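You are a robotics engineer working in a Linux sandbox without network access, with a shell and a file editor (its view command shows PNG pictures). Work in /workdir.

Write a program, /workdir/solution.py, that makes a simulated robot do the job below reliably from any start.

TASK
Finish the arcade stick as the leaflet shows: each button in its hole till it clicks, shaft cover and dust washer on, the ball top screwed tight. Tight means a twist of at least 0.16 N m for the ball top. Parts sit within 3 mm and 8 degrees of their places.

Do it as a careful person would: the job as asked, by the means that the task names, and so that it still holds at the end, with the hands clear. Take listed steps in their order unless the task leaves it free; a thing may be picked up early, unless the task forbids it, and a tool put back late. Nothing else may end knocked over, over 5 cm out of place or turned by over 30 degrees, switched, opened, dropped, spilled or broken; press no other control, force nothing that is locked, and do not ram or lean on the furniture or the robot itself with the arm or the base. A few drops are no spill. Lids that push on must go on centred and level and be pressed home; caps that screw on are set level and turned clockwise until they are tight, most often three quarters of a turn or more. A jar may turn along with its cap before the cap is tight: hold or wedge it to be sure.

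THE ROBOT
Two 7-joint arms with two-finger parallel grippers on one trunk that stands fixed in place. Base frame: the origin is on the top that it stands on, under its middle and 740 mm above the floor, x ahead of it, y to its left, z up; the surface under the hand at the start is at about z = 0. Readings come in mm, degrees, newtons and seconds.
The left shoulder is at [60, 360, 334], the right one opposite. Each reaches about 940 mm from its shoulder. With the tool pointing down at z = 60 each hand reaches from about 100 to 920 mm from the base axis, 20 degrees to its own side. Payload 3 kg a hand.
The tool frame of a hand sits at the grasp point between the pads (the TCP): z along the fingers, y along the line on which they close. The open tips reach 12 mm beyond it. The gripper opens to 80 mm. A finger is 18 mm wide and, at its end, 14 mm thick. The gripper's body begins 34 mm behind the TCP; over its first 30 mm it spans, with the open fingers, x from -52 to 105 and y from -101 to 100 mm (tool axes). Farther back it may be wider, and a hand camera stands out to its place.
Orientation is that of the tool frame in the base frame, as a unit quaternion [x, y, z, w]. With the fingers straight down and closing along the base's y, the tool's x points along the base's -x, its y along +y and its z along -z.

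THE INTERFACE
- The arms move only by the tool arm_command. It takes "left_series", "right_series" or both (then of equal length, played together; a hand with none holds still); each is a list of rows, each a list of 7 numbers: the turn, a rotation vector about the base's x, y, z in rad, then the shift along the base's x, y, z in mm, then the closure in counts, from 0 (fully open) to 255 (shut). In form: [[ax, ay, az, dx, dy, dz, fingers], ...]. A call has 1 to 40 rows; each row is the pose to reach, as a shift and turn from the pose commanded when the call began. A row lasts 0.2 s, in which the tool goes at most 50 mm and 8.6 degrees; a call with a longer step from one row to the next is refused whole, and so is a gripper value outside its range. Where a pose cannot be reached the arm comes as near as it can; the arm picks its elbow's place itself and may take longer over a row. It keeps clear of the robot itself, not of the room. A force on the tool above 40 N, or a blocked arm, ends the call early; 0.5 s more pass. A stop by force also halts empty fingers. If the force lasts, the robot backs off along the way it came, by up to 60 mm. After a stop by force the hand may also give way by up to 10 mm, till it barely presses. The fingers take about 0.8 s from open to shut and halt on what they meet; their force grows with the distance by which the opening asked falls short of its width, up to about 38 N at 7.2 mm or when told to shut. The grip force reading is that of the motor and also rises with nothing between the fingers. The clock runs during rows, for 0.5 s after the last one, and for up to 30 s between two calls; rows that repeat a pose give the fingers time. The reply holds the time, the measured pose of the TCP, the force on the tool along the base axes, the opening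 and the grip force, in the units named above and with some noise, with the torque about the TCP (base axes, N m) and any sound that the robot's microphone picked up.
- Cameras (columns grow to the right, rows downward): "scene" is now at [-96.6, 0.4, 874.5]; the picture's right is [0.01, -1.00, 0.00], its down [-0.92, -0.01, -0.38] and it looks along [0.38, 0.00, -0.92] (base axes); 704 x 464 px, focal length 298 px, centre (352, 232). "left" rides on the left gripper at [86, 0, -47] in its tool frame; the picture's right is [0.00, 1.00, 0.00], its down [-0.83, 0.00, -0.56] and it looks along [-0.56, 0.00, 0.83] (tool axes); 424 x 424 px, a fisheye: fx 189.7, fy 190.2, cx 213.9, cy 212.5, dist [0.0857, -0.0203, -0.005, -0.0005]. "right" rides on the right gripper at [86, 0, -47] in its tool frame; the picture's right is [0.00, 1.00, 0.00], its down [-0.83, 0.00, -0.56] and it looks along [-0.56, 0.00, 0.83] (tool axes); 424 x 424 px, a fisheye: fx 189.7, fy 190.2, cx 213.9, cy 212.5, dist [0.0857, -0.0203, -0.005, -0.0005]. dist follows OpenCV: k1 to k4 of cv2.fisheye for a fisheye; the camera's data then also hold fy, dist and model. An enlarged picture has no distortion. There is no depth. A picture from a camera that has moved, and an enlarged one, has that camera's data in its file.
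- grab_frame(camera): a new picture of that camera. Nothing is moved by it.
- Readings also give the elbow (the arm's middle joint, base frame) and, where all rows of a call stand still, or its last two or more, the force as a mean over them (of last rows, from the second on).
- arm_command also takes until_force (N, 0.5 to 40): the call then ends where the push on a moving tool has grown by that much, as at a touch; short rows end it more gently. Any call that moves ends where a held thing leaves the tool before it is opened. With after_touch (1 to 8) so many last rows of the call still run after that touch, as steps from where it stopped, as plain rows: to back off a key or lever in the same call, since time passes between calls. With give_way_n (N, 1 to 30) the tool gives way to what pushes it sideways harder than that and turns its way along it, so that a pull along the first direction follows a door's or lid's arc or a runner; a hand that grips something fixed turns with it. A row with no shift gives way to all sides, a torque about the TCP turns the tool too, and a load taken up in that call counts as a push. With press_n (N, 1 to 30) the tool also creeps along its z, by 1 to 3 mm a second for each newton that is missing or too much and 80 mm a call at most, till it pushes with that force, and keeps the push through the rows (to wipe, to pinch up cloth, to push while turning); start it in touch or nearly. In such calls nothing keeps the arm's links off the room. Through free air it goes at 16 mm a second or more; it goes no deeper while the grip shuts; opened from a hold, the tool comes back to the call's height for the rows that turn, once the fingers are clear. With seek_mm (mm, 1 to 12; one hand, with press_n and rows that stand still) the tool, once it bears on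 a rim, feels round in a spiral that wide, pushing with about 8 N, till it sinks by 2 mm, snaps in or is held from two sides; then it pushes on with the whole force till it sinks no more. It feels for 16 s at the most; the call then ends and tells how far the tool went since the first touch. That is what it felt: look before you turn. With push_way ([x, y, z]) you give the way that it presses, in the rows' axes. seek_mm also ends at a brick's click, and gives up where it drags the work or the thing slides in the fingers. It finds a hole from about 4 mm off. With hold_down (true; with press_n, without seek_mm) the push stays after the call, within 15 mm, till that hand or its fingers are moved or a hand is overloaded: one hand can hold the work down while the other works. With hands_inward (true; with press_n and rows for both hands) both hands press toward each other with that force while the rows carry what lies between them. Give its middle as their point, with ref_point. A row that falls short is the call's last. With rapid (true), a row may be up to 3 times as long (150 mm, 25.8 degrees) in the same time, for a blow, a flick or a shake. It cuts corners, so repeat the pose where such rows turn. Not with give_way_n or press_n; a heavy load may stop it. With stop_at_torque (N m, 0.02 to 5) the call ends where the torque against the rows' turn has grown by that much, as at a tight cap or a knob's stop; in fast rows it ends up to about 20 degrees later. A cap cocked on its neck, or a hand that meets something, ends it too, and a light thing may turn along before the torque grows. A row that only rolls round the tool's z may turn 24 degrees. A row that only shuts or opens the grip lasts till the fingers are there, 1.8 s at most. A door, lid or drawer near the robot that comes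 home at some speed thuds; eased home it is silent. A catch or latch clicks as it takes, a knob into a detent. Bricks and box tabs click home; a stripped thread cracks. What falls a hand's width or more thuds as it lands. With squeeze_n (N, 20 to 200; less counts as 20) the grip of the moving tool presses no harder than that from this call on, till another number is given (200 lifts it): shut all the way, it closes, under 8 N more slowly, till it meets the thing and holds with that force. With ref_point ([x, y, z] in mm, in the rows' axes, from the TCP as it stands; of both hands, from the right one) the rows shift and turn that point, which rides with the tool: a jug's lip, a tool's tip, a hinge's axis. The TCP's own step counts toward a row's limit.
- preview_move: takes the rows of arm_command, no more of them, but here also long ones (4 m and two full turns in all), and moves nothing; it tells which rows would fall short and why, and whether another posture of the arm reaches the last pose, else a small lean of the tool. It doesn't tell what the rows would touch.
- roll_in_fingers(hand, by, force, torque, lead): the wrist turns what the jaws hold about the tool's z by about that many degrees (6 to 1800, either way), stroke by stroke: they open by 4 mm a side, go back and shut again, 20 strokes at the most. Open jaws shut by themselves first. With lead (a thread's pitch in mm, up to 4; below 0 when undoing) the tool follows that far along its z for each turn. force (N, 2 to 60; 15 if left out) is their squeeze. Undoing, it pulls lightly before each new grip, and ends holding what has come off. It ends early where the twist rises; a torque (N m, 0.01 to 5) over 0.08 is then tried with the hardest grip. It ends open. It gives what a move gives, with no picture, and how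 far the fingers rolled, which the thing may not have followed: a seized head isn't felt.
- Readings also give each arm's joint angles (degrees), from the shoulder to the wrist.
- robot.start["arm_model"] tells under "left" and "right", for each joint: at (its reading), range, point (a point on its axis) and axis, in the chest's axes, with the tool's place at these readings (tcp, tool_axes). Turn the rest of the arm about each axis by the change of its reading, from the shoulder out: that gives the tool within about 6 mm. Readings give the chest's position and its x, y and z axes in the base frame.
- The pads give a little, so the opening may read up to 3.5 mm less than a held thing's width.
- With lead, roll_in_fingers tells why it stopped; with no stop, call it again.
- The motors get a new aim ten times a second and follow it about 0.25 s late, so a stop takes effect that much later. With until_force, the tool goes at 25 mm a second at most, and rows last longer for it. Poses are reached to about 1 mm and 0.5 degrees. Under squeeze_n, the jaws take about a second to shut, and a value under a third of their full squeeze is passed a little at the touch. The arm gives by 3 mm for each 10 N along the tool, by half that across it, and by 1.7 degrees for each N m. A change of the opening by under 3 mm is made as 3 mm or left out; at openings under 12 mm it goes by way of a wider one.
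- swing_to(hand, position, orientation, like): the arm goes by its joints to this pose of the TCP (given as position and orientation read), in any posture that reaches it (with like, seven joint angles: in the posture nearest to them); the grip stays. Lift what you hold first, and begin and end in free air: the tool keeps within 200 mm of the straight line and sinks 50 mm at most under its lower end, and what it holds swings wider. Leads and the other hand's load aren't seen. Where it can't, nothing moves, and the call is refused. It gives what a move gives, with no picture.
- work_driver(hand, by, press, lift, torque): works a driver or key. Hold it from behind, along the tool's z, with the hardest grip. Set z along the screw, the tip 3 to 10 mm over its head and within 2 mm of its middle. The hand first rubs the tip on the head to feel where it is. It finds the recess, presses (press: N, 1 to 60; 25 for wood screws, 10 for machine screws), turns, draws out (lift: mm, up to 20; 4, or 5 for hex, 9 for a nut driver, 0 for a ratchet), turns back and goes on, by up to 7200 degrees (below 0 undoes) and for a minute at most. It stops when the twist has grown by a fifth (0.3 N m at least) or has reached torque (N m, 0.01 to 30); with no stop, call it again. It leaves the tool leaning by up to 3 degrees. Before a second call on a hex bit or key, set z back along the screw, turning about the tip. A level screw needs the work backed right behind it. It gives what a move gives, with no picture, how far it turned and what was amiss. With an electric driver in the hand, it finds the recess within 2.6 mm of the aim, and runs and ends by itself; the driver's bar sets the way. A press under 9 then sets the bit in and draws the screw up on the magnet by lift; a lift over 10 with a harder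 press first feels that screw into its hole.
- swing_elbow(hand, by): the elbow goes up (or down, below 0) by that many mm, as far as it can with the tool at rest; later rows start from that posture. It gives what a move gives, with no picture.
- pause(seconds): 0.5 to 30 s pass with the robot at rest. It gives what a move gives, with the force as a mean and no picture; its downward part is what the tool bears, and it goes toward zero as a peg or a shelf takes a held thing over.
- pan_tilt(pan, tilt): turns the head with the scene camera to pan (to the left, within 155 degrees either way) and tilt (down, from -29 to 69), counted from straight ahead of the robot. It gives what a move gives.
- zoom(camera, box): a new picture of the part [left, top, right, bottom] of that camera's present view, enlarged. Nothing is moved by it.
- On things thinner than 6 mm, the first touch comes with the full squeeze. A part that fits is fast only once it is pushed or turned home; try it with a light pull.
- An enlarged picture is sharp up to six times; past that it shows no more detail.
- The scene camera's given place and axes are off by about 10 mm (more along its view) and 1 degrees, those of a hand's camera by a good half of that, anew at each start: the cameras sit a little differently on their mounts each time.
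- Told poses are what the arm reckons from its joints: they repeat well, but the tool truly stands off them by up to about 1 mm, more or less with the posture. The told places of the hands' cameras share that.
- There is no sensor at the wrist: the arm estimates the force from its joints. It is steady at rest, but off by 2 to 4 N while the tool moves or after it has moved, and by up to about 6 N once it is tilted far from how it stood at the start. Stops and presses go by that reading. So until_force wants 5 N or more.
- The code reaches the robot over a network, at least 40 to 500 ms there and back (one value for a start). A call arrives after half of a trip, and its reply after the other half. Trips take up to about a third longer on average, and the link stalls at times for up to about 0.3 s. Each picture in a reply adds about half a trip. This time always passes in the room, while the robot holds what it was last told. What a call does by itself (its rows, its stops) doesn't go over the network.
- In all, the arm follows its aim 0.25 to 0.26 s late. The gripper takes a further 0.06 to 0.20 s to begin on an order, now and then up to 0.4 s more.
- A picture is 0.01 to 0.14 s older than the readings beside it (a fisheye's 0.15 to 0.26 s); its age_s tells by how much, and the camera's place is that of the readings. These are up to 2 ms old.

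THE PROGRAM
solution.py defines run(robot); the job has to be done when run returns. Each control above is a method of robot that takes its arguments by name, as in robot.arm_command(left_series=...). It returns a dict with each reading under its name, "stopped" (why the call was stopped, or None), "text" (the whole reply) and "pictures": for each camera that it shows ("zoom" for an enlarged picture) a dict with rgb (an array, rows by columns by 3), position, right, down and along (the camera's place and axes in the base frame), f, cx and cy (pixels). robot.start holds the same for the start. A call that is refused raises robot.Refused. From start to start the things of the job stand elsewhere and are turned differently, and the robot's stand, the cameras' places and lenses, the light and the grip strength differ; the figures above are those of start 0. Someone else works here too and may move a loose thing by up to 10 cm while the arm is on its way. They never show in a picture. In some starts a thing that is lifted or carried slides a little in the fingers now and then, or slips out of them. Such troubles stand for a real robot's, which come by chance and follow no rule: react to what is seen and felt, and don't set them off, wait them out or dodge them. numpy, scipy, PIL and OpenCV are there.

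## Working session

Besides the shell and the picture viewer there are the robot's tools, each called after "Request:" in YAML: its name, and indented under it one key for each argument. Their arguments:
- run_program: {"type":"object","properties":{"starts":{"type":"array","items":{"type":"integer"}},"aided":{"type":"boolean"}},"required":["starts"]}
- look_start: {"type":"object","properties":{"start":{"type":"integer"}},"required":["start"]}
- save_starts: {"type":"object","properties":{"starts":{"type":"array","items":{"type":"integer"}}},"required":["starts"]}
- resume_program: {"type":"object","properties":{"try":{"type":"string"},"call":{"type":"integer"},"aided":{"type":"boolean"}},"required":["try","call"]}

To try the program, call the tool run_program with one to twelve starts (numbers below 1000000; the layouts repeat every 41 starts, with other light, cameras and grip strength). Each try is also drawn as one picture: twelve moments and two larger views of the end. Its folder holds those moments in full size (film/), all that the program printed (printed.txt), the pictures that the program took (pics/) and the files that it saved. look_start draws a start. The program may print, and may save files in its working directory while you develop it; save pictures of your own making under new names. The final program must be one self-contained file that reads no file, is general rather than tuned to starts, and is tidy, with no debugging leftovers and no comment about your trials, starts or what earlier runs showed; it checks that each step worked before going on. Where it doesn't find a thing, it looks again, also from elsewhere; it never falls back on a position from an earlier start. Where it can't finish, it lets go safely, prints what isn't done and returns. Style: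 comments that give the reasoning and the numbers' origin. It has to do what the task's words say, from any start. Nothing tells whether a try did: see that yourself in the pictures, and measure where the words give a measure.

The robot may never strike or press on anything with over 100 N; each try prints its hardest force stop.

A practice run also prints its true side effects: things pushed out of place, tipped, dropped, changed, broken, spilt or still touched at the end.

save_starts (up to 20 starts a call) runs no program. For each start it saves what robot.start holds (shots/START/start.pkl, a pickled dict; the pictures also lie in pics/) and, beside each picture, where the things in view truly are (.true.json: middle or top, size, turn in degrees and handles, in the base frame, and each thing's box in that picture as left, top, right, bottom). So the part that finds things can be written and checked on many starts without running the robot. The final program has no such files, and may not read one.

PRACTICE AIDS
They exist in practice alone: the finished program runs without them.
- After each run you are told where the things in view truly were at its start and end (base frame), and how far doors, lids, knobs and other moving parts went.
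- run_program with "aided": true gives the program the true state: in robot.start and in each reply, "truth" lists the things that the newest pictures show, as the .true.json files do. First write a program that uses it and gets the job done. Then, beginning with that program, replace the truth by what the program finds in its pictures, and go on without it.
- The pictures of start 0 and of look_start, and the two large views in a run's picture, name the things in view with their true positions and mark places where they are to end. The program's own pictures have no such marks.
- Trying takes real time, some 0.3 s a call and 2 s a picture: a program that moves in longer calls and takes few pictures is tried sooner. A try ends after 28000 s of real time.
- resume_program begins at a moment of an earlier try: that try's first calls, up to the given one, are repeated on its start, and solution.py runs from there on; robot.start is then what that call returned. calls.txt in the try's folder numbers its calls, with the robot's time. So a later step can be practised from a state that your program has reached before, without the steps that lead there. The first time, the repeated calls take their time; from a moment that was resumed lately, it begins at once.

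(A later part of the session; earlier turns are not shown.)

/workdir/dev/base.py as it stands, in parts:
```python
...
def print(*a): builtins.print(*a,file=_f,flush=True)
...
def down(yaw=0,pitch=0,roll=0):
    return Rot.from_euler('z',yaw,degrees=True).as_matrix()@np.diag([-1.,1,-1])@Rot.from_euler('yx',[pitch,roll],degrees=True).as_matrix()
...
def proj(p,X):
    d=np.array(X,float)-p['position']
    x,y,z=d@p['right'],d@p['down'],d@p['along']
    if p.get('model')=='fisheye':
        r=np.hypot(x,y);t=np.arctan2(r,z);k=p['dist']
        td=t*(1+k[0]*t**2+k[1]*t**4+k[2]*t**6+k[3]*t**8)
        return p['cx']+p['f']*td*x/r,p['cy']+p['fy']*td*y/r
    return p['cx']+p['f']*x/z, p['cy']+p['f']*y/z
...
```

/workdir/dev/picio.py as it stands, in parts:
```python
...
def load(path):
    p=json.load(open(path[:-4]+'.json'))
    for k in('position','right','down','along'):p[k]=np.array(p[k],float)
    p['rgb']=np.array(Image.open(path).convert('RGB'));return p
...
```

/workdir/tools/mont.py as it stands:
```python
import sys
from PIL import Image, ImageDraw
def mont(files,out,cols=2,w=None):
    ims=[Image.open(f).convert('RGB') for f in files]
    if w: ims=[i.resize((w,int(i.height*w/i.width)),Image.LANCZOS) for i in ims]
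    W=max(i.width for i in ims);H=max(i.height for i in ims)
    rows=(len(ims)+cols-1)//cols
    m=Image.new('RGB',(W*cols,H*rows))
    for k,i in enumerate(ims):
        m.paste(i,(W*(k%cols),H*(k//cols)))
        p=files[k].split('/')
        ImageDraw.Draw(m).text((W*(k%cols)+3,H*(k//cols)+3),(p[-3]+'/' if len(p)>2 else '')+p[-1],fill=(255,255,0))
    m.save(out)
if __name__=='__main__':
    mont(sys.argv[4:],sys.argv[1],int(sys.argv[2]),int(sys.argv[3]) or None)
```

View /workdir/pics/a.png

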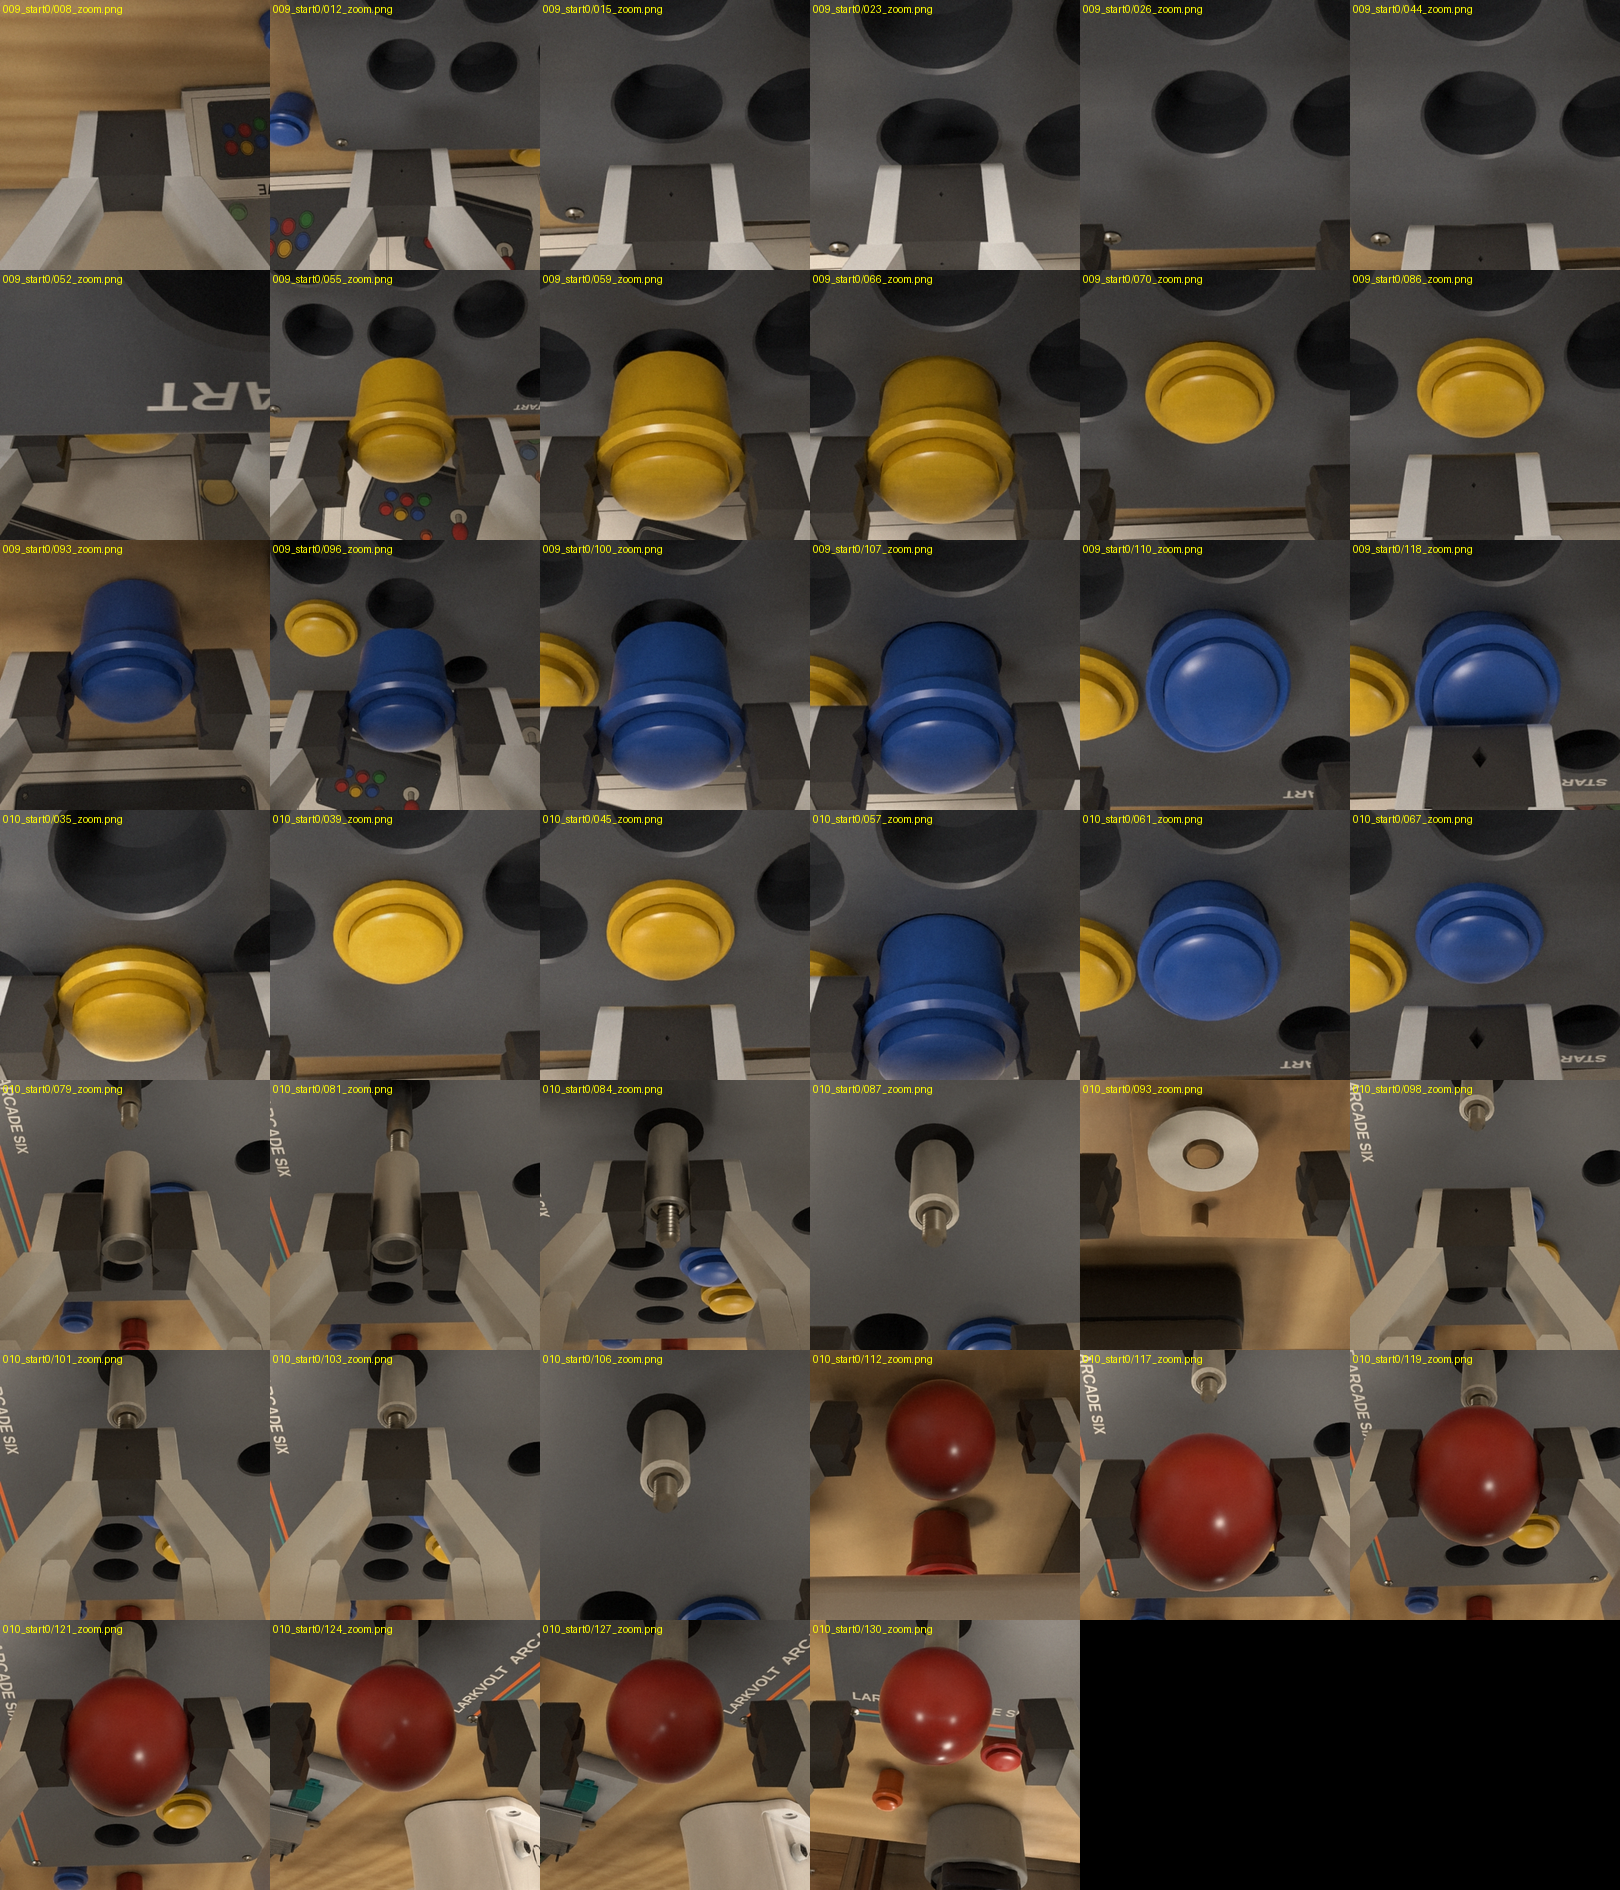

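```bash
cd /workdir; python3 tools/mont.py pics/a.png 2 0 runs/008_start*/pics/001_zoom.png; cat runs/008_start4/solution.py | sed -n '/^def run/,$p'; cat runs/008_start4/pics/001_zoom.json; cat runs/008_start4/calls.txt
```

```text
def run(robot):
    sc=robot.start['pictures']['scene']
    w=truth(robot.start,'washer')[0]['centre']
    zoom_at(robot,'scene',sc,np.array(w)+[0,-60,0],380)
{"position": [-99.5, -12.7, 873.4], "right": [-0.2051, -0.9787, 0.0], "down": [-0.9105, 0.1908, -0.3669], "along": [0.3591, -0.0752, -0.9303], "f": 1211.2, "cx": 788.0, "cy": 290.6, "age_s": 0.039}1 0.1 s zoom
```

View /workdir/pics/a.png

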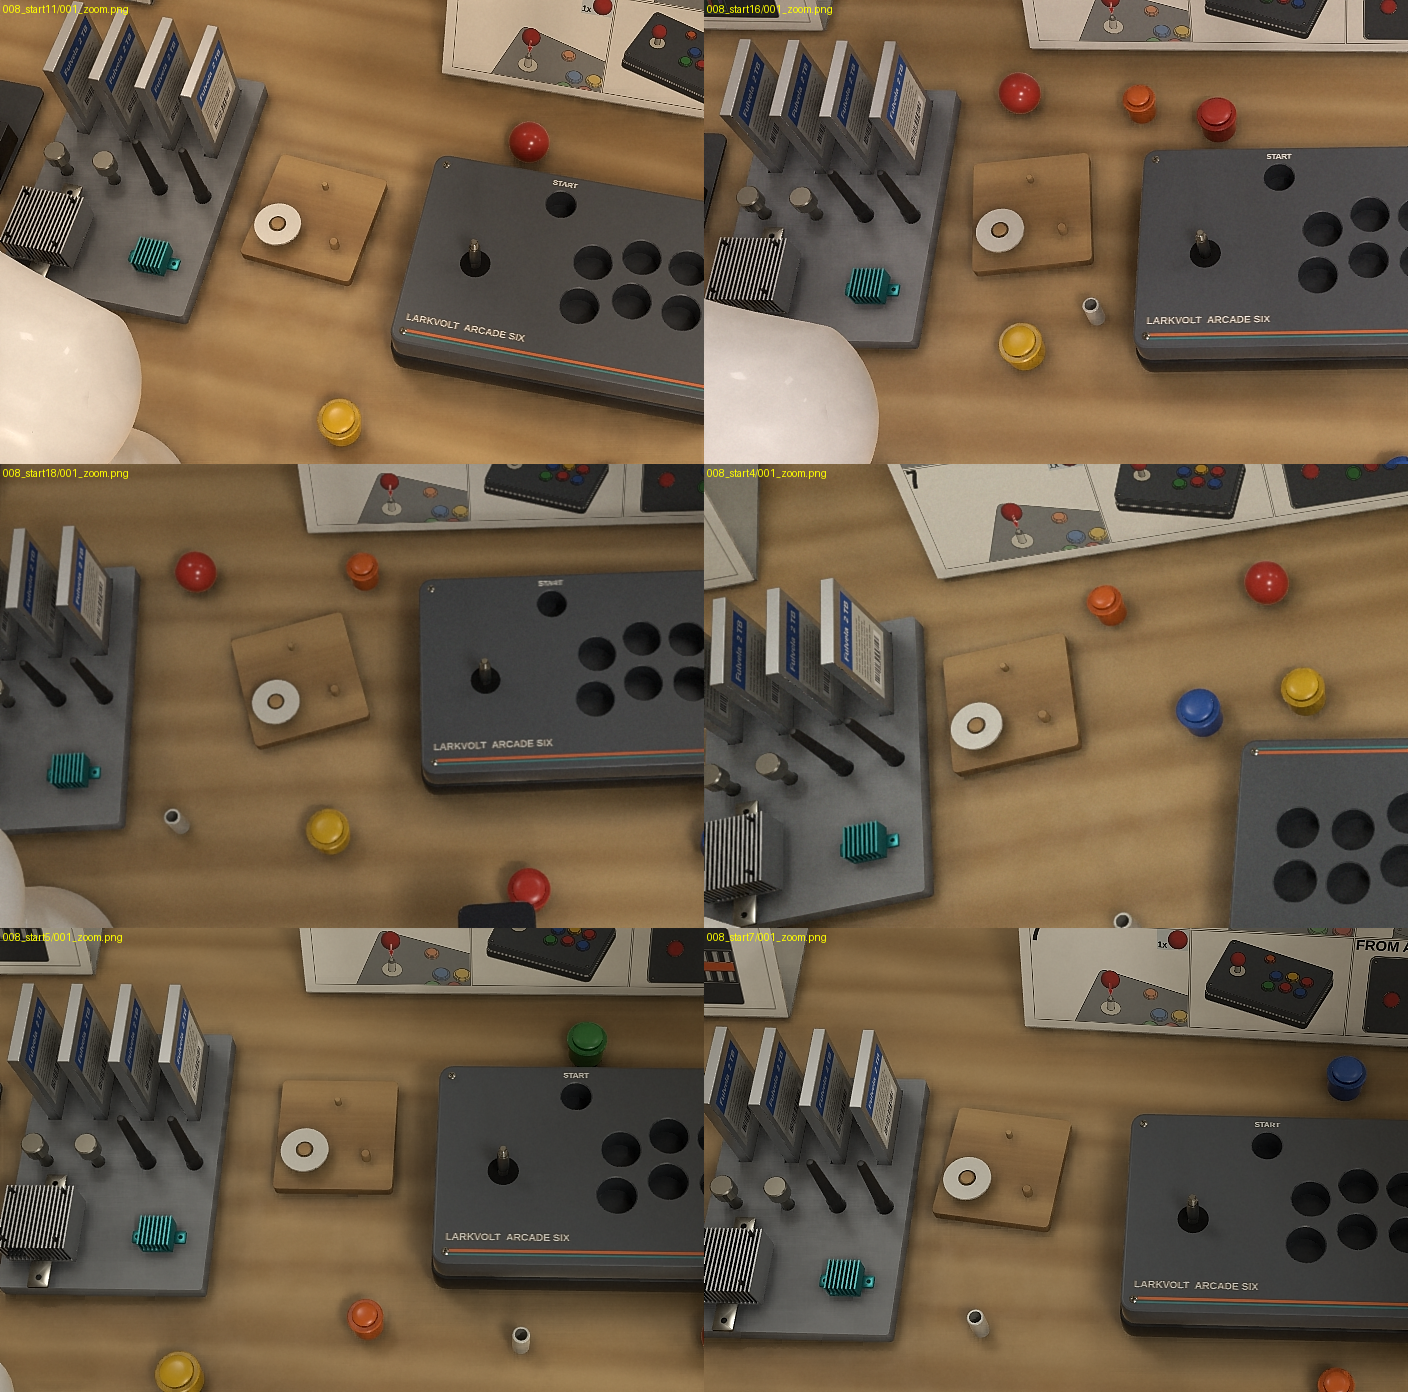

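```bash
cd /workdir; python3 - <<'E'
import json,glob
for s in range(20):
    seen={}
    for f in sorted(glob.glob(f'shots/{s}/pics/*.true.json')):
        for o in json.load(open(f)):
            seen[(o['name'],tuple(o['centre']))]=o
    out=[]
    for (n,c),o in seen.items():
        if 'drive' in n or 'server' in n or 'antenna' in n or 'heat' in n: continue
        n=n.replace('large ','').replace(' button','').replace('arcade stick ','').replace('small ','').replace('shaft ','').replace('dust ','').replace(' top','')
        e=f"{n}({c[0]:.0f},{c[1]:.0f}"
        if n in('case',): e+=f",y{o['yaw']:.0f}"
        if o['tilt'] or (n in('cover','ball') and c[2]>17): e+=f",z{c[2]:.0f},T{o['tilt']}"
        out.append(e+')')
    print(s,' '.join(out))
E
```

```text
Traceback (most recent call last):
  File "<stdin>", line 6, in <module>
TypeError: string indices must be integers, not 'str'
```

```bash
cd /workdir; python3 - <<'E'
import json,glob
for s in range(20):
    seen={}
    for f in sorted(glob.glob(f'shots/{s}/pics/*.true.json')):
        for o in json.load(open(f))['things']:
            seen[(o['name'],tuple(o['centre']))]=o
    out=[]
    for (n,c),o in seen.items():
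        if not any(k in n for k in('arcade','button','ball','cover','washer')): continue
        n=n.replace('large ','').replace(' button','').replace('arcade stick ','').replace('small ','').replace('shaft ','').replace('dust ','').replace(' top','')
        e=f"{n[:4]}({c[0]:.0f},{c[1]:.0f}"
        if n in('case',): e+=f",y{o['yaw']:.0f}"
        if n!='leaflet' and (o['tilt'] or (n in('cover','ball') and c[2]>17)): e+=f",z{c[2]:.0f},T{o['tilt']}"
        out.append(e+')')
    print(s,' '.join(out))
E
```

```text
0 case(320,-15,y-90) cove(296,224) wash(387,227) blue(421,-183) yell(450,-5) red(310,-309) gree(100,-134) red(170,7) blue(254,-249) oran(84,91) ball(170,98) leaf(597,-45)
1 case(204,-72,y106) cove(364,55) wash(310,182) blue(218,-312) yell(89,135) red(361,-377) gree(406,-170) red(327,-288) blue(434,-259) oran(514,213) ball(193,122) leaf(585,-114)
2 case(248,31,y172) cove(395,-159) wash(366,283) blue(115,-121) yell(163,265) red(410,-235) gree(205,-270) red(342,-207) blue(190,-154) oran(463,74) ball(268,225) leaf(615,58)
3 case(327,-107,y-86) cove(213,149) wash(320,132) blue(388,-325) yell(143,38) red(81,-231) gree(387,-409) red(207,-334) blue(129,-87) oran(156,108) ball(228,203) leaf(594,-37)
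4 case(171,-14,y79) wash(345,297) blue(324,131) yell(325,50) red(322,-109) gree(135,-224) red(464,-148) blue(318,-185) oran(433,193) ball(426,65) leaf(583,116)
5 case(320,-65,y-90) wash(343,172) blue(282,-255) yell(157,252) red(387,-257) gree(449,-54) red(101,-160) blue(366,-334) oran(204,115) ball(195,-155) leaf(601,-24)
6 case(270,35,y-90) cove(404,174) wash(297,283) blue(270,-175) yell(219,243) red(175,-196) gree(148,4) red(250,-290) blue(403,2) oran(187,308) ball(421,214,z16,T175) leaf(545,42)
7 case(320,-65,y-90) wash(358,196) blue(399,-291) yell(127,-108) red(147,-263) gree(234,-255) red(339,-295) blue(466,-110) oran(192,-97) ball(141,20) leaf(607,-46)
8 case(212,-98,y4) cove(425,203) wash(293,172) blue(408,74) yell(215,59) red(417,-11) gree(391,-317) red(254,-378) blue(248,-304) oran(128,101) ball(301,49) leaf(562,-76)
9 case(287,31,y8) cove(456,192) wash(339,243) blue(240,-238) yell(182,234) red(455,-335) gree(300,-240) red(366,-204) blue(227,-134) oran(61,81) ball(107,251)
10 case(237,87,y-161) cove(222,350) wash(317,332) blue(279,-206) yell(225,248) red(164,-173) gree(241,-85) red(417,-231) blue(408,-102) oran(437,140) ball(444,284) leaf(608,47)
11 case(312,42,y-89) wash(319,290) blue(155,-21) yell(166,197) red(444,-293) gree(400,-207) red(231,-192) blue(167,-156) oran(463,-70) ball(444,105) leaf(604,-12)
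12 case(356,61,y-102) cove(240,303) wash(425,330) blue(338,-187) yell(344,324) red(119,-24) gree(189,69) red(422,-161) blue(154,-146) oran(190,8) ball(164,190) leaf(615,88)
13 case(320,35,y-90) cove(447,-81) wash(333,276) blue(185,-213) yell(216,260) red(271,-192) gree(278,-267) red(151,-41) blue(400,-184) oran(120,29) ball(474,241) leaf(606,-15)
14 case(320,35,y-90) cove(193,62) wash(343,272) blue(448,57) yell(278,234) red(442,-200) gree(305,-202) red(121,-174) blue(130,-41) oran(462,300) ball(380,184,z16,T94) leaf(584,49)
15 case(320,-65,y-90) cove(193,88) wash(294,191) blue(181,-160) yell(215,162) red(376,-277) gree(98,-180) red(374,-385) blue(306,-355) oran(453,-11) ball(445,91) leaf(602,-102)
16 case(298,38,y-88) wash(319,285) blue(123,-37) yell(223,257) red(431,119) gree(226,-252) red(412,-326) blue(395,-135) oran(445,185) ball(453,289) leaf(604,80)
17 case(270,-15,y-90) cove(361,271,z6,T90) wash(335,224) blue(83,-165) yell(242,215) red(304,-315) gree(414,-153) red(391,-213) blue(376,-358) oran(150,-209) ball(414,26) leaf(562,-10)
18 case(271,-80,y-91) wash(268,170) blue(263,-271) yell(158,128) red(101,-26) gree(50,-183) red(349,-279) blue(131,-180) oran(389,98) ball(396,240,z15,T108) leaf(526,-65)
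19 case(220,-13,y-102) cove(387,-143) wash(265,236) blue(371,-202) yell(426,252) red(204,-201) gree(374,-282) red(298,-212) blue(253,-321) oran(389,-28) ball(111,240) leaf(566,-116)
```

```bash
cd /workdir; cat dev/base.py > solution.py; cat >> solution.py <<'E'
def box_of(cam,pts,W=704,H=464):
    uv=np.array([proj(cam,p) for p in pts]);lo,hi=uv.min(0),uv.max(0);c=(lo+hi)/2
    s=min(1,max((hi-lo)/[W,H]));h=np.array([W,H])*s/2;c=np.clip(c,h,[W,H]-h)
    return [float(x) for x in np.r_[c-h,c+h]]
def run(robot):
    t0=time.time()
    s=robot.start
    rows={}
    for side in('left','right'):
        dz=430-s[side+'_position'][2]
        rows[side+'_series']=[[0,0,0,0,0,dz*k/5,0] for k in range(1,6)]
    robot.arm_command(**rows)
    for side,sg in(('left',1),('right',-1)):
        az=50*sg
        r=robot.swing_to(hand=side,position=[60+450*np.cos(np.radians(az)),360*sg+450*np.sin(np.radians(az)),430],orientation=list(Rot.from_matrix(down(az)).as_quat()),like=[-50,0,0,110,0,70,0])
        print(r['text'])
    sc=s['pictures']['scene'];out=[]
    for (x0,x1,y0,y1) in [(10,560,-470,450),(10,300,-470,10),(270,560,-470,10),(10,300,-30,450),(270,560,-30,450)]:
        r=robot.zoom(camera='scene',box=box_of(sc,[(x,y,0) for x in(x0,x1) for y in(y0,y1)]))
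        out.append((r['pictures']['zoom'],r.get('truth')))
    print(r['text'],list(r.keys()))
    pickle.dump(out,open('survey.pkl','wb'))
    print(t0,time.time())
E
```

```text
(no output)
```

Request:
run_program:
  starts: [1,4,6,9,10,14,17,18]
  aided: true

```text
start 1: the program ran to its end; ended at 11 s after 8 calls; force stops 0; side effects: none; picture: runs/013_start1/film.png
truly, at the start (base frame, mm): arcade stick case middle [204.0, -72.0, 45.0], turned 106.0 degrees; shaft cover middle [364.0, 55.0, 14.0], turned -48.0 degrees; dust washer middle [310.0, 182.0, 23.0], turned -88.0 degrees; large blue button middle [218.0, -312.0, 14.0], turned -44.0 degrees; large yellow button middle [89.0, 135.0, 14.0], turned 17.0 degrees; large red button middle [361.0, -377.0, 14.0], turned -109.0 degrees; large green button middle [406.0, -170.0, 14.0], turned -33.0 degrees; large red button middle [327.0, -288.0, 14.0], turned -27.0 degrees; large blue button middle [434.0, -259.0, 14.0], turned 112.0 degrees; small orange button middle [514.0, 213.0, 14.0], turned -36.0 degrees; ball top middle [193.0, 122.0, 16.0], turned 42.0 degrees; arcade stick leaflet middle [585.0, -114.0, 133.0], turned -93.0 degrees; hard drive middle [408.0, 267.0, 54.0], turned -90.0 degrees; hard drive middle [408.0, 305.0, 54.0], turned -90.0 degrees; hard drive middle [408.0, 343.0, 54.0], turned -90.0 degrees; hard drive middle [408.0, 381.0, 54.0], turned -90.0 degrees
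truly, at the end (base frame, mm): arcade stick case middle [204.0, -72.0, 45.0], turned 106.0 degrees; shaft cover middle [364.0, 55.0, 14.0], turned -48.0 degrees; dust washer middle [310.0, 182.0, 23.0], turned -88.0 degrees; large blue button middle [218.0, -312.0, 14.0], turned -44.0 degrees; large yellow button middle [89.0, 135.0, 14.0], turned 17.0 degrees; large red button middle [361.0, -377.0, 14.0], turned -109.0 degrees; large green button middle [406.0, -170.0, 14.0], turned -33.0 degrees; large red button middle [327.0, -288.0, 14.0], turned -27.0 degrees; large blue button middle [434.0, -259.0, 14.0], turned 112.0 degrees; small orange button middle [514.0, 213.0, 14.0], turned -36.0 degrees; ball top middle [193.0, 122.0, 16.0], turned 42.0 degrees; server frame middle [320.0, 585.0, 25.0], turned -90.0 degrees; card holder middle [340.0, 847.0, 11.0], turned -90.0 degrees

start 4: the program ran to its end; ended at 9 s after 8 calls; force stops 0; side effects: none; picture: runs/013_start4/film.png
truly, at the start (base frame, mm): arcade stick case middle [171.0, -14.0, 45.0], turned 79.0 degrees; dust washer middle [345.0, 297.0, 23.0], turned -88.0 degrees; large blue button middle [324.0, 131.0, 14.0], turned 76.0 degrees; large yellow button middle [325.0, 50.0, 14.0], turned 10.0 degrees; large red button middle [322.0, -109.0, 14.0], turned 110.0 degrees; large green button middle [135.0, -224.0, 14.0], turned 160.0 degrees; large red button middle [464.0, -148.0, 14.0], turned -22.0 degrees; large blue button middle [318.0, -185.0, 14.0], turned -20.0 degrees; small orange button middle [433.0, 193.0, 14.0], turned 9.0 degrees; ball top middle [426.0, 65.0, 16.0], turned 87.0 degrees; arcade stick leaflet middle [583.0, 116.0, 133.0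], turned -91.0 degrees; hard drive middle [408.0, 367.0, 54.0], turned -90.0 degrees; hard drive middle [408.0, 405.0, 54.0], turned -90.0 degrees; hard drive middle [408.0, 443.0, 54.0], turned -90.0 degrees; peg board middle [368.0, 276.0, 13.0], turned -88.0 degrees; hard drive middle [408.0, 481.0, 54.0], turned -90.0 degrees
truly, at the end (base frame, mm): arcade stick case middle [171.0, -14.0, 45.0], turned 79.0 degrees; dust washer middle [345.0, 297.0, 23.0], turned -88.0 degrees; large blue button middle [324.0, 131.0, 14.0], turned 76.0 degrees; large yellow button middle [325.0, 50.0, 14.0], turned 10.0 degrees; large red button middle [322.0, -109.0, 14.0], turned 110.0 degrees; large green button middle [135.0, -224.0, 14.0], turned 160.0 degrees; large red button middle [464.0, -148.0, 14.0], turned -22.0 degrees; large blue button middle [318.0, -185.0, 14.0], turned -20.0 degrees; small orange button middle [433.0, 193.0, 14.0], turned 9.0 degrees; ball top middle [426.0, 65.0, 16.0], turned 87.0 degrees; server frame middle [320.0, 685.0, 25.0], turned -90.0 degrees; drive spacer middle [465.0, 685.0, 10.0], turned -90.0 degrees; game server leaflet middle [619.0, 685.0, 133.0], turned -90.0 degrees; hard drive middle [408.0, 481.0, 54.0], turned -90.0 degrees

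start 6: the program ran to its end; ended at 6 s after 8 calls; force stops 1, the hardest at 40 N; side effects: none; picture: runs/013_start6/film.png
truly, at the start (base frame, mm): arcade stick case middle [270.0, 35.0, 45.0], turned -90.0 degrees; shaft cover middle [404.0, 174.0, 14.0], turned -5.0 degrees; dust washer middle [297.0, 283.0, 23.0], turned -89.0 degrees; large blue button middle [270.0, -175.0, 14.0], turned -177.0 degrees; large yellow button middle [219.0, 243.0, 14.0], turned 73.0 degrees; large red button middle [175.0, -196.0, 14.0], turned 117.0 degrees; large green button middle [148.0, 4.0, 14.0], turned 158.0 degrees; large red button middle [250.0, -290.0, 14.0], turned 152.0 degrees; large blue button middle [403.0, 2.0, 14.0], turned -49.0 degrees; small orange button middle [187.0, 308.0, 14.0], turned 112.0 degrees; ball top middle [421.0, 214.0, 16.0], turned 160.0 degrees; hard drive middle [358.0, 443.0, 54.0], turned -90.0 degrees; hard drive middle [358.0, 481.0, 54.0], turned -90.0 degrees; hard drive middle [358.0, 405.0, 54.0], turned -90.0 degrees; arcade stick leaflet middle [545.0, 42.0, 133.0], turned -89.0 degrees; hard drive middle [358.0, 367.0, 54.0], turned -90.0 degrees
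truly, at the end (base frame, mm): arcade stick case middle [270.0, 35.0, 45.0], turned -90.0 degrees; shaft cover middle [404.0, 174.0, 14.0], turned -5.0 degrees; dust washer middle [297.0, 283.0, 23.0], turned -89.0 degrees; large blue button middle [270.0, -175.0, 14.0], turned -177.0 degrees; large yellow button middle [219.0, 243.0, 14.0], turned 73.0 degrees; large red button middle [175.0, -196.0, 14.0], turned 117.0 degrees; large green button middle [148.0, 4.0, 14.0], turned 158.0 degrees; large red button middle [250.0, -290.0, 14.0], turned 152.0 degrees; large blue button middle [403.0, 2.0, 14.0], turned -49.0 degrees; small orange button middle [187.0, 308.0, 14.0], turned 112.0 degrees; ball top middle [421.0, 214.0, 16.0], turned 160.0 degrees; arcade stick leaflet middle [545.0, 42.0, 133.0], turned -89.0 degrees; game server leaflet middle [569.0, 685.0, 133.0], turned -90.0 degrees; drive spacer middle [415.0, 685.0, 10.0], turned -90.0 degrees; server frame middle [270.0, 685.0, 25.0], turned -90.0 degrees; hard drive middle [358.0, 481.0, 54.0], turned -90.0 degrees

start 9: the program ran to its end; ended at 10 s after 8 calls; force stops 0; side effects: none; picture: runs/013_start9/film.png
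truly, at the start (base frame, mm): arcade stick case middle [287.0, 31.0, 45.0], turned 8.0 degrees; shaft cover middle [456.0, 192.0, 14.0], turned -151.0 degrees; dust washer middle [339.0, 243.0, 23.0], turned -87.0 degrees; large blue button middle [240.0, -238.0, 14.0], turned -172.0 degrees; large yellow button middle [182.0, 234.0, 14.0], turned 108.0 degrees; large red button middle [455.0, -335.0, 14.0], turned 158.0 degrees; large green button middle [300.0, -240.0, 14.0], turned 102.0 degrees; large red button middle [366.0, -204.0, 14.0], turned 71.0 degrees; large blue button middle [227.0, -134.0, 14.0], turned -89.0 degrees; small orange button middle [61.0, 81.0, 14.0], turned 122.0 degrees; ball top middle [107.0, 251.0, 16.0], turned 2.0 degrees; hard drive middle [408.0, 355.0, 54.0], turned -90.0 degrees; hard drive middle [408.0, 317.0, 54.0], turned -90.0 degrees; hard drive middle [408.0, 393.0, 54.0], turned -90.0 degrees; hard drive middle [408.0, 431.0, 54.0], turned -90.0 degrees; antenna middle [334.0, 349.0, 47.0], turned -90.0 degrees
truly, at the end (base frame, mm): arcade stick case middle [287.0, 31.0, 45.0], turned 8.0 degrees; shaft cover middle [456.0, 192.0, 14.0], turned -151.0 degrees; dust washer middle [339.0, 243.0, 23.0], turned -87.0 degrees; large blue button middle [240.0, -238.0, 14.0], turned -172.0 degrees; large yellow button middle [182.0, 234.0, 14.0], turned 108.0 degrees; large red button middle [455.0, -335.0, 14.0], turned 158.0 degrees; large green button middle [300.0, -240.0, 14.0], turned 102.0 degrees; large red button middle [366.0, -204.0, 14.0], turned 71.0 degrees; large blue button middle [227.0, -134.0, 14.0], turned -89.0 degrees; small orange button middle [61.0, 81.0, 14.0], turned 122.0 degrees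; ball top middle [107.0, 251.0, 16.0], turned 2.0 degrees; server frame middle [320.0, 635.0, 25.0], turned -90.0 degrees; drive spacer middle [465.0, 635.0, 10.0], turned -90.0 degrees; game server leaflet middle [619.0, 635.0, 133.0], turned -90.0 degrees

start 10: the program ran to its end; ended at 10 s after 8 calls; force stops 0; side effects: none; picture: runs/013_start10/film.png
truly, at the start (base frame, mm): arcade stick case middle [237.0, 87.0, 45.0], turned -161.0 degrees; shaft cover middle [222.0, 350.0, 14.0], turned -141.0 degrees; dust washer middle [317.0, 332.0, 23.0], turned -75.0 degrees; large blue button middle [279.0, -206.0, 14.0], turned -48.0 degrees; large yellow button middle [225.0, 248.0, 14.0], turned -4.0 degrees; large red button middle [164.0, -173.0, 14.0], turned -116.0 degrees; large green button middle [241.0, -85.0, 14.0], turned 56.0 degrees; large red button middle [417.0, -231.0, 14.0], turned -4.0 degrees; large blue button middle [408.0, -102.0, 14.0], turned 149.0 degrees; small orange button middle [437.0, 140.0, 14.0], turned -43.0 degrees; ball top middle [444.0, 284.0, 16.0], turned -103.0 degrees; arcade stick leaflet middle [608.0, 47.0, 133.0], turned -89.0 degrees; hard drive middle [408.0, 493.0, 54.0], turned -90.0 degrees; hard drive middle [408.0, 455.0, 54.0], turned -90.0 degrees; hard drive middle [408.0, 531.0, 54.0], turned -90.0 degrees; hard drive middle [408.0, 417.0, 54.0], turned -90.0 degrees
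truly, at the end (base frame, mm): arcade stick case middle [237.0, 87.0, 45.0], turned -161.0 degrees; shaft cover middle [222.0, 350.0, 14.0], turned -141.0 degrees; dust washer middle [317.0, 332.0, 23.0], turned -75.0 degrees; large blue button middle [279.0, -206.0, 14.0], turned -48.0 degrees; large yellow button middle [225.0, 248.0, 14.0], turned -4.0 degrees; large red button middle [164.0, -173.0, 14.0], turned -116.0 degrees; large green button middle [241.0, -85.0, 14.0], turned 56.0 degrees; large red button middle [417.0, -231.0, 14.0], turned -4.0 degrees; large blue button middle [408.0, -102.0, 14.0], turned 149.0 degrees; small orange button middle [437.0, 140.0, 14.0], turned -43.0 degrees; ball top middle [444.0, 284.0, 16.0], turned -103.0 degrees; hard drive middle [408.0, 531.0, 54.0], turned -90.0 degrees; server frame middle [320.0, 735.0, 25.0], turned -90.0 degrees; thumb nut middle [334.0, 531.0, 26.0], turned -90.0 degrees; hard drive middle [408.0, 493.0, 54.0], turned -90.0 degrees; drive spacer middle [465.0, 735.0, 10.0], turned -90.0 degrees

start 14: the program ran to its end; ended at 8 s after 8 calls; force stops 0; side effects: none; picture: runs/013_start14/film.png
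truly, at the start (base frame, mm): arcade stick case middle [320.0, 35.0, 45.0], turned -90.0 degrees; shaft cover middle [193.0, 62.0, 14.0], turned -161.0 degrees; dust washer middle [343.0, 272.0, 23.0], turned -90.0 degrees; large blue button middle [448.0, 57.0, 14.0], turned -15.0 degrees; large yellow button middle [278.0, 234.0, 14.0], turned 110.0 degrees; large red button middle [442.0, -200.0, 14.0], turned 4.0 degrees; large green button middle [305.0, -202.0, 14.0], turned 117.0 degrees; large red button middle [121.0, -174.0, 14.0], turned -126.0 degrees; large blue button middle [130.0, -41.0, 14.0], turned -30.0 degrees; small orange button middle [462.0, 300.0, 14.0], turned -64.0 degrees; ball top middle [380.0, 184.0, 16.0], turned 0.0 degrees; hard drive middle [408.0, 443.0, 54.0], turned -90.0 degrees; hard drive middle [408.0, 405.0, 54.0], turned -90.0 degrees; hard drive middle [408.0, 481.0, 54.0], turned -90.0 degrees; hard drive middle [408.0, 367.0, 54.0], turned -90.0 degrees; arcade stick leaflet middle [584.0, 49.0, 133.0], turned -90.0 degrees
truly, at the end (base frame, mm): arcade stick case middle [320.0, 35.0, 45.0], turned -90.0 degrees; shaft cover middle [193.0, 62.0, 14.0], turned -161.0 degrees; dust washer middle [343.0, 272.0, 23.0], turned -90.0 degrees; large blue button middle [448.0, 57.0, 14.0], turned -15.0 degrees; large yellow button middle [278.0, 234.0, 14.0], turned 110.0 degrees; large red button middle [442.0, -200.0, 14.0], turned 4.0 degrees; large green button middle [305.0, -202.0, 14.0], turned 117.0 degrees; large red button middle [121.0, -174.0, 14.0], turned -126.0 degrees; large blue button middle [130.0, -41.0, 14.0], turned -30.0 degrees; small orange button middle [462.0, 300.0, 14.0], turned -64.0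 degrees; ball top middle [380.0, 184.0, 16.0], turned 0.0 degrees; server frame middle [320.0, 685.0, 25.0], turned -90.0 degrees; drive spacer middle [465.0, 685.0, 10.0], turned -90.0 degrees; game server leaflet middle [619.0, 685.0, 133.0], turned -90.0 degrees; hard drive middle [408.0, 481.0, 54.0], turned -90.0 degrees

start 17: the program ran to its end; ended at 8 s after 8 calls; force stops 0; side effects: none; picture: runs/013_start17/film.png
truly, at the start (base frame, mm): arcade stick case middle [270.0, -15.0, 45.0], turned -90.0 degrees; shaft cover middle [361.0, 271.0, 6.0], turned 19.0 degrees; dust washer middle [335.0, 224.0, 23.0], turned -77.0 degrees; large blue button middle [83.0, -165.0, 14.0], turned -116.0 degrees; large yellow button middle [242.0, 215.0, 14.0], turned -164.0 degrees; large red button middle [304.0, -315.0, 14.0], turned -24.0 degrees; large green button middle [414.0, -153.0, 14.0], turned 92.0 degrees; large red button middle [391.0, -213.0, 14.0], turned -100.0 degrees; large blue button middle [376.0, -358.0, 14.0], turned 57.0 degrees; small orange button middle [150.0, -209.0, 14.0], turned 161.0 degrees; ball top middle [414.0, 26.0, 16.0], turned -50.0 degrees; arcade stick leaflet middle [562.0, -10.0, 133.0], turned -90.0 degrees; hard drive middle [358.0, 317.0, 54.0], turned -90.0 degrees; hard drive middle [358.0, 355.0, 54.0], turned -90.0 degrees; hard drive middle [358.0, 393.0, 54.0], turned -90.0 degrees; peg board middle [361.0, 208.0, 13.0], turned -77.0 degrees
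truly, at the end (base frame, mm): arcade stick case middle [270.0, -15.0, 45.0], turned -90.0 degrees; shaft cover middle [361.0, 271.0, 6.0], turned 19.0 degrees; dust washer middle [335.0, 224.0, 23.0], turned -77.0 degrees; large blue button middle [83.0, -165.0, 14.0], turned -116.0 degrees; large yellow button middle [242.0, 215.0, 14.0], turned -164.0 degrees; large red button middle [304.0, -315.0, 14.0], turned -24.0 degrees; large green button middle [414.0, -153.0, 14.0], turned 92.0 degrees; large red button middle [391.0, -213.0, 14.0], turned -100.0 degrees; large blue button middle [376.0, -358.0, 14.0], turned 57.0 degrees; small orange button middle [150.0, -209.0, 14.0], turned 161.0 degrees; ball top middle [414.0, 26.0, 16.0], turned -50.0 degrees; game server leaflet middle [569.0, 635.0, 133.0], turned -90.0 degrees; server frame middle [270.0, 635.0, 25.0], turned -90.0 degrees; drive spacer middle [415.0, 635.0, 10.0], turned -90.0 degrees

start 18: the program ran to its end; ended at 9 s after 8 calls; force stops 0; side effects: none; picture: runs/013_start18/film.png
truly, at the start (base frame, mm): arcade stick case middle [271.0, -80.0, 45.0], turned -91.0 degrees; dust washer middle [268.0, 170.0, 23.0], turned -77.0 degrees; large blue button middle [263.0, -271.0, 14.0], turned 106.0 degrees; large yellow button middle [158.0, 128.0, 14.0], turned -124.0 degrees; large red button middle [101.0, -26.0, 14.0], turned 72.0 degrees; large green button middle [50.0, -183.0, 14.0], turned -165.0 degrees; large red button middle [349.0, -279.0, 14.0], turned 102.0 degrees; large blue button middle [131.0, -180.0, 14.0], turned -144.0 degrees; small orange button middle [389.0, 98.0, 14.0], turned -110.0 degrees; ball top middle [396.0,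 240.0, 15.0], turned 145.0 degrees; arcade stick leaflet middle [526.0, -65.0, 133.0], turned -92.0 degrees; hard drive middle [358.0, 317.0, 54.0], turned -90.0 degrees; hard drive middle [358.0, 355.0, 54.0], turned -90.0 degrees; hard drive middle [358.0, 393.0, 54.0], turned -90.0 degrees; peg board middle [295.0, 153.0, 13.0], turned -77.0 degrees; antenna middle [284.0, 311.0, 47.0], turned -90.0 degrees
truly, at the end (base frame, mm): arcade stick case middle [271.0, -80.0, 45.0], turned -91.0 degrees; dust washer middle [268.0, 170.0, 23.0], turned -77.0 degrees; large blue button middle [263.0, -271.0, 14.0], turned 106.0 degrees; large yellow button middle [158.0, 128.0, 14.0], turned -124.0 degrees; large red button middle [101.0, -26.0, 14.0], turned 72.0 degrees; large green button middle [50.0, -183.0, 14.0], turned -165.0 degrees; large red button middle [349.0, -279.0, 14.0], turned 102.0 degrees; large blue button middle [131.0, -180.0, 14.0], turned -144.0 degrees; small orange button middle [389.0, 98.0, 14.0], turned -110.0 degrees; ball top middle [396.0, 240.0, 15.0], turned 145.0 degrees; game server leaflet middle [569.0, 635.0, 133.0], turned -90.0 degrees; server frame middle [270.0, 635.0, 25.0], turned -90.0 degrees; drive spacer middle [415.0, 635.0, 10.0], turned -90.0 degrees
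```

```bash
cd /workdir; tail -qn1 runs/013_*/log.txt; cat runs/013_start1/log.txt | cut -c1-400 | tail -45; python3 tools/mont.py pics/a.png 2 0 $(for s in 1 4 6 9 10 14 17 18; do ls runs/013_start$s/pics/*zoom.png | head -1; done)
```

```text
1798197016.9616709 1798197031.1427026
1798197047.2144654 1798197054.468269
1798197047.4337327 1798197054.184378
1798197017.6637092 1798197030.9266827
1798197046.9873884 1798197054.5381153
1798197010.6158226 1798197024.011316
1798197046.7744339 1798197052.7299156
1798197017.2500834 1798197032.7622292
time_s: 4.7
left_position: [348.6, 705.4, 430.0]
left_orientation: [-0.422, 0.906, 0.0, -0.002]
left_force: [1.4, 0.2, -1.4]
left_ft_torque: [0.04, -0.04, -0.01]
left_gripper_width: 79.9
left_finger_force: 0.1
left_joint angles: [-51.3, -19.8, 1.1, 125.1, 0.3, 74.8, -0.4]
left_elbow: [43.1, 336.0, 659.1]
right_position: [583.7, -331.3, 430.2]
right_orientation: [0.001, 1.0, 0.0, 0.0]
right_force: [-1.1, 0.2, -1.1]
right_ft_torque: [0.0, -0.19, -0.05]
right_gripper_width: 79.9
right_finger_force: 0.1
right_joint angles: [2.0, -6.8, 1.1, 111.9, 0.1, 75.0, 3.1]
right_elbow: [104.2, -357.0, 657.8]
chest position: [-0.0, 0.0, 333.9]
chest axes: [[1.0, 0.0001, 0.0], [-0.0001, 1.0, 0.0], [0.0, 0.0, 1.0]]
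head pan, tilt: [-6.7, 61.4]
time_s: 8.0
left_position: [349.1, 705.1, 429.9]
left_orientation: [-0.422, 0.907, 0.0, -0.002]
left_force: [1.3, 0.1, -1.3]
left_ft_torque: [0.06, -0.01, 0.03]
left_gripper_width: 79.9
left_finger_force: 0.0
left_joint angles: [-51.2, -19.8, 1.1, 125.1, 0.3, 74.8, -0.3]
left_elbow: [43.1, 336.0, 659.1]
right_position: [350.2, -703.9, 430.5]
right_orientation: [0.421, 0.907, 0.002, -0.001]
right_force: [-0.1, 0.8, -1.3]
right_ft_torque: [-0.03, -0.11, -0.02]
right_gripper_width: 79.9
right_finger_force: 0.0
right_joint angles: [-50.9, -19.8, 0.9, 125.1, 0.4, 75.0, -0.3]
right_elbow: [42.1, -336.0, 658.9]
chest position: [-0.0, 0.0, 333.9]
chest axes: [[1.0, 0.0, 0.0], [0.0, 1.0, 0.0], [0.0, 0.0, 1.0]]
head pan, tilt: [-6.7, 61.4]
5.15 times; it has an f, cx and cy of its own ['stopped', 'text', '5.15 times; it has an f, cx and cy of its own', 'truth', 'pictures']
1798197016.9616709 1798197031.1427026
```

```bash
cd /workdir; cat runs/013_start6/calls.txt; grep -v joint runs/013_start6/log.txt | head -24 | cut -c1-300; cat runs/013_start6/printed.txt; python3 -c "
import pickle
for s in range(20):
    d=pickle.load(open(f'shots/{s}/start.pkl','rb'));print(s,d['left_position'],d['right_position'])"
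```

```text
1 1.6 s arm_command
2 3.7 s swing_to
3 5.1 s swing_to
4 5.2 s zoom
5 5.5 s zoom
6 5.7 s zoom
7 5.9 s zoom
8 6.2 s zoom
time_s: 3.7
left_position: [349.0, 704.8, 429.7]
left_orientation: [-0.422, 0.907, 0.0, 0.001]
left_force: [0.6, 0.0, -0.2]
left_ft_torque: [0.09, 0.12, 0.21]
left_gripper_width: 80.0
left_finger_force: 0.0
left_elbow: [41.8, 335.1, 659.0]
right_position: [618.4, 24.8, 430.5]
right_orientation: [0.0, 1.0, 0.0, 0.0]
right_force: [-0.9, -0.5, -0.8]
right_ft_torque: [-0.03, 0.02, 0.03]
right_gripper_width: 80.0
right_finger_force: 0.2
right_elbow: [228.0, -250.9, 592.1]
chest position: [0.1, -0.1, 333.9]
chest axes: [[1.0, 0.0001, 0.0], [-0.0001, 1.0, 0.0], [0.0, 0.0, 1.0]]
head pan, tilt: [-3.8, 67.2]
time_s: 5.1
left_position: [349.5, 704.4, 429.5]
left_orientation: [-0.421, 0.907, 0.0, 0.001]
left_force: [-0.3, 0.0, 0.6]
left_ft_torque: [-0.08, 0.11, 0.08]
left_gripper_width: 80.0
0 [611.0, 262.2, 351.3] [489.2, -230.8, 338.2]
1 [608.3, 190.5, 312.0] [584.1, -331.5, 292.2]
2 [484.9, 335.6, 355.8] [651.9, -64.9, 286.2]
3 [519.7, 148.0, 343.7] [495.7, -357.7, 291.7]
4 [652.5, 217.6, 308.0] [614.4, -292.9, 296.5]
5 [542.6, 138.3, 289.5] [582.0, -388.9, 317.7]
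6 [465.9, 449.8, 296.2] [618.5, 24.7, 341.3]
7 [552.6, 73.2, 264.6] [529.6, -403.7, 362.5]
8 [617.6, 17.5, 357.6] [488.8, -358.4, 365.8]
9 [436.3, 347.1, 346.4] [482.1, -54.2, 355.5]
10 [468.7, 481.4, 321.8] [618.3, 2.8, 331.3]
11 [550.0, 292.8, 285.0] [624.0, -212.3, 343.6]
12 [424.1, 509.2, 366.7] [485.1, -11.2, 257.0]
13 [534.2, 323.7, 302.4] [553.1, -89.1, 340.7]
14 [516.9, 438.3, 292.1] [600.1, -101.9, 319.3]
15 [610.9, 134.2, 358.6] [533.8, -296.4, 280.4]
16 [552.2, 381.6, 272.7] [557.1, -56.0, 313.1]
17 [603.4, 227.7, 360.5] [505.6, -270.4, 337.0]
18 [563.3, 167.1, 306.0] [593.8, -239.6, 276.1]
19 [523.3, 265.0, 302.6] [618.2, -157.0, 341.8]
```

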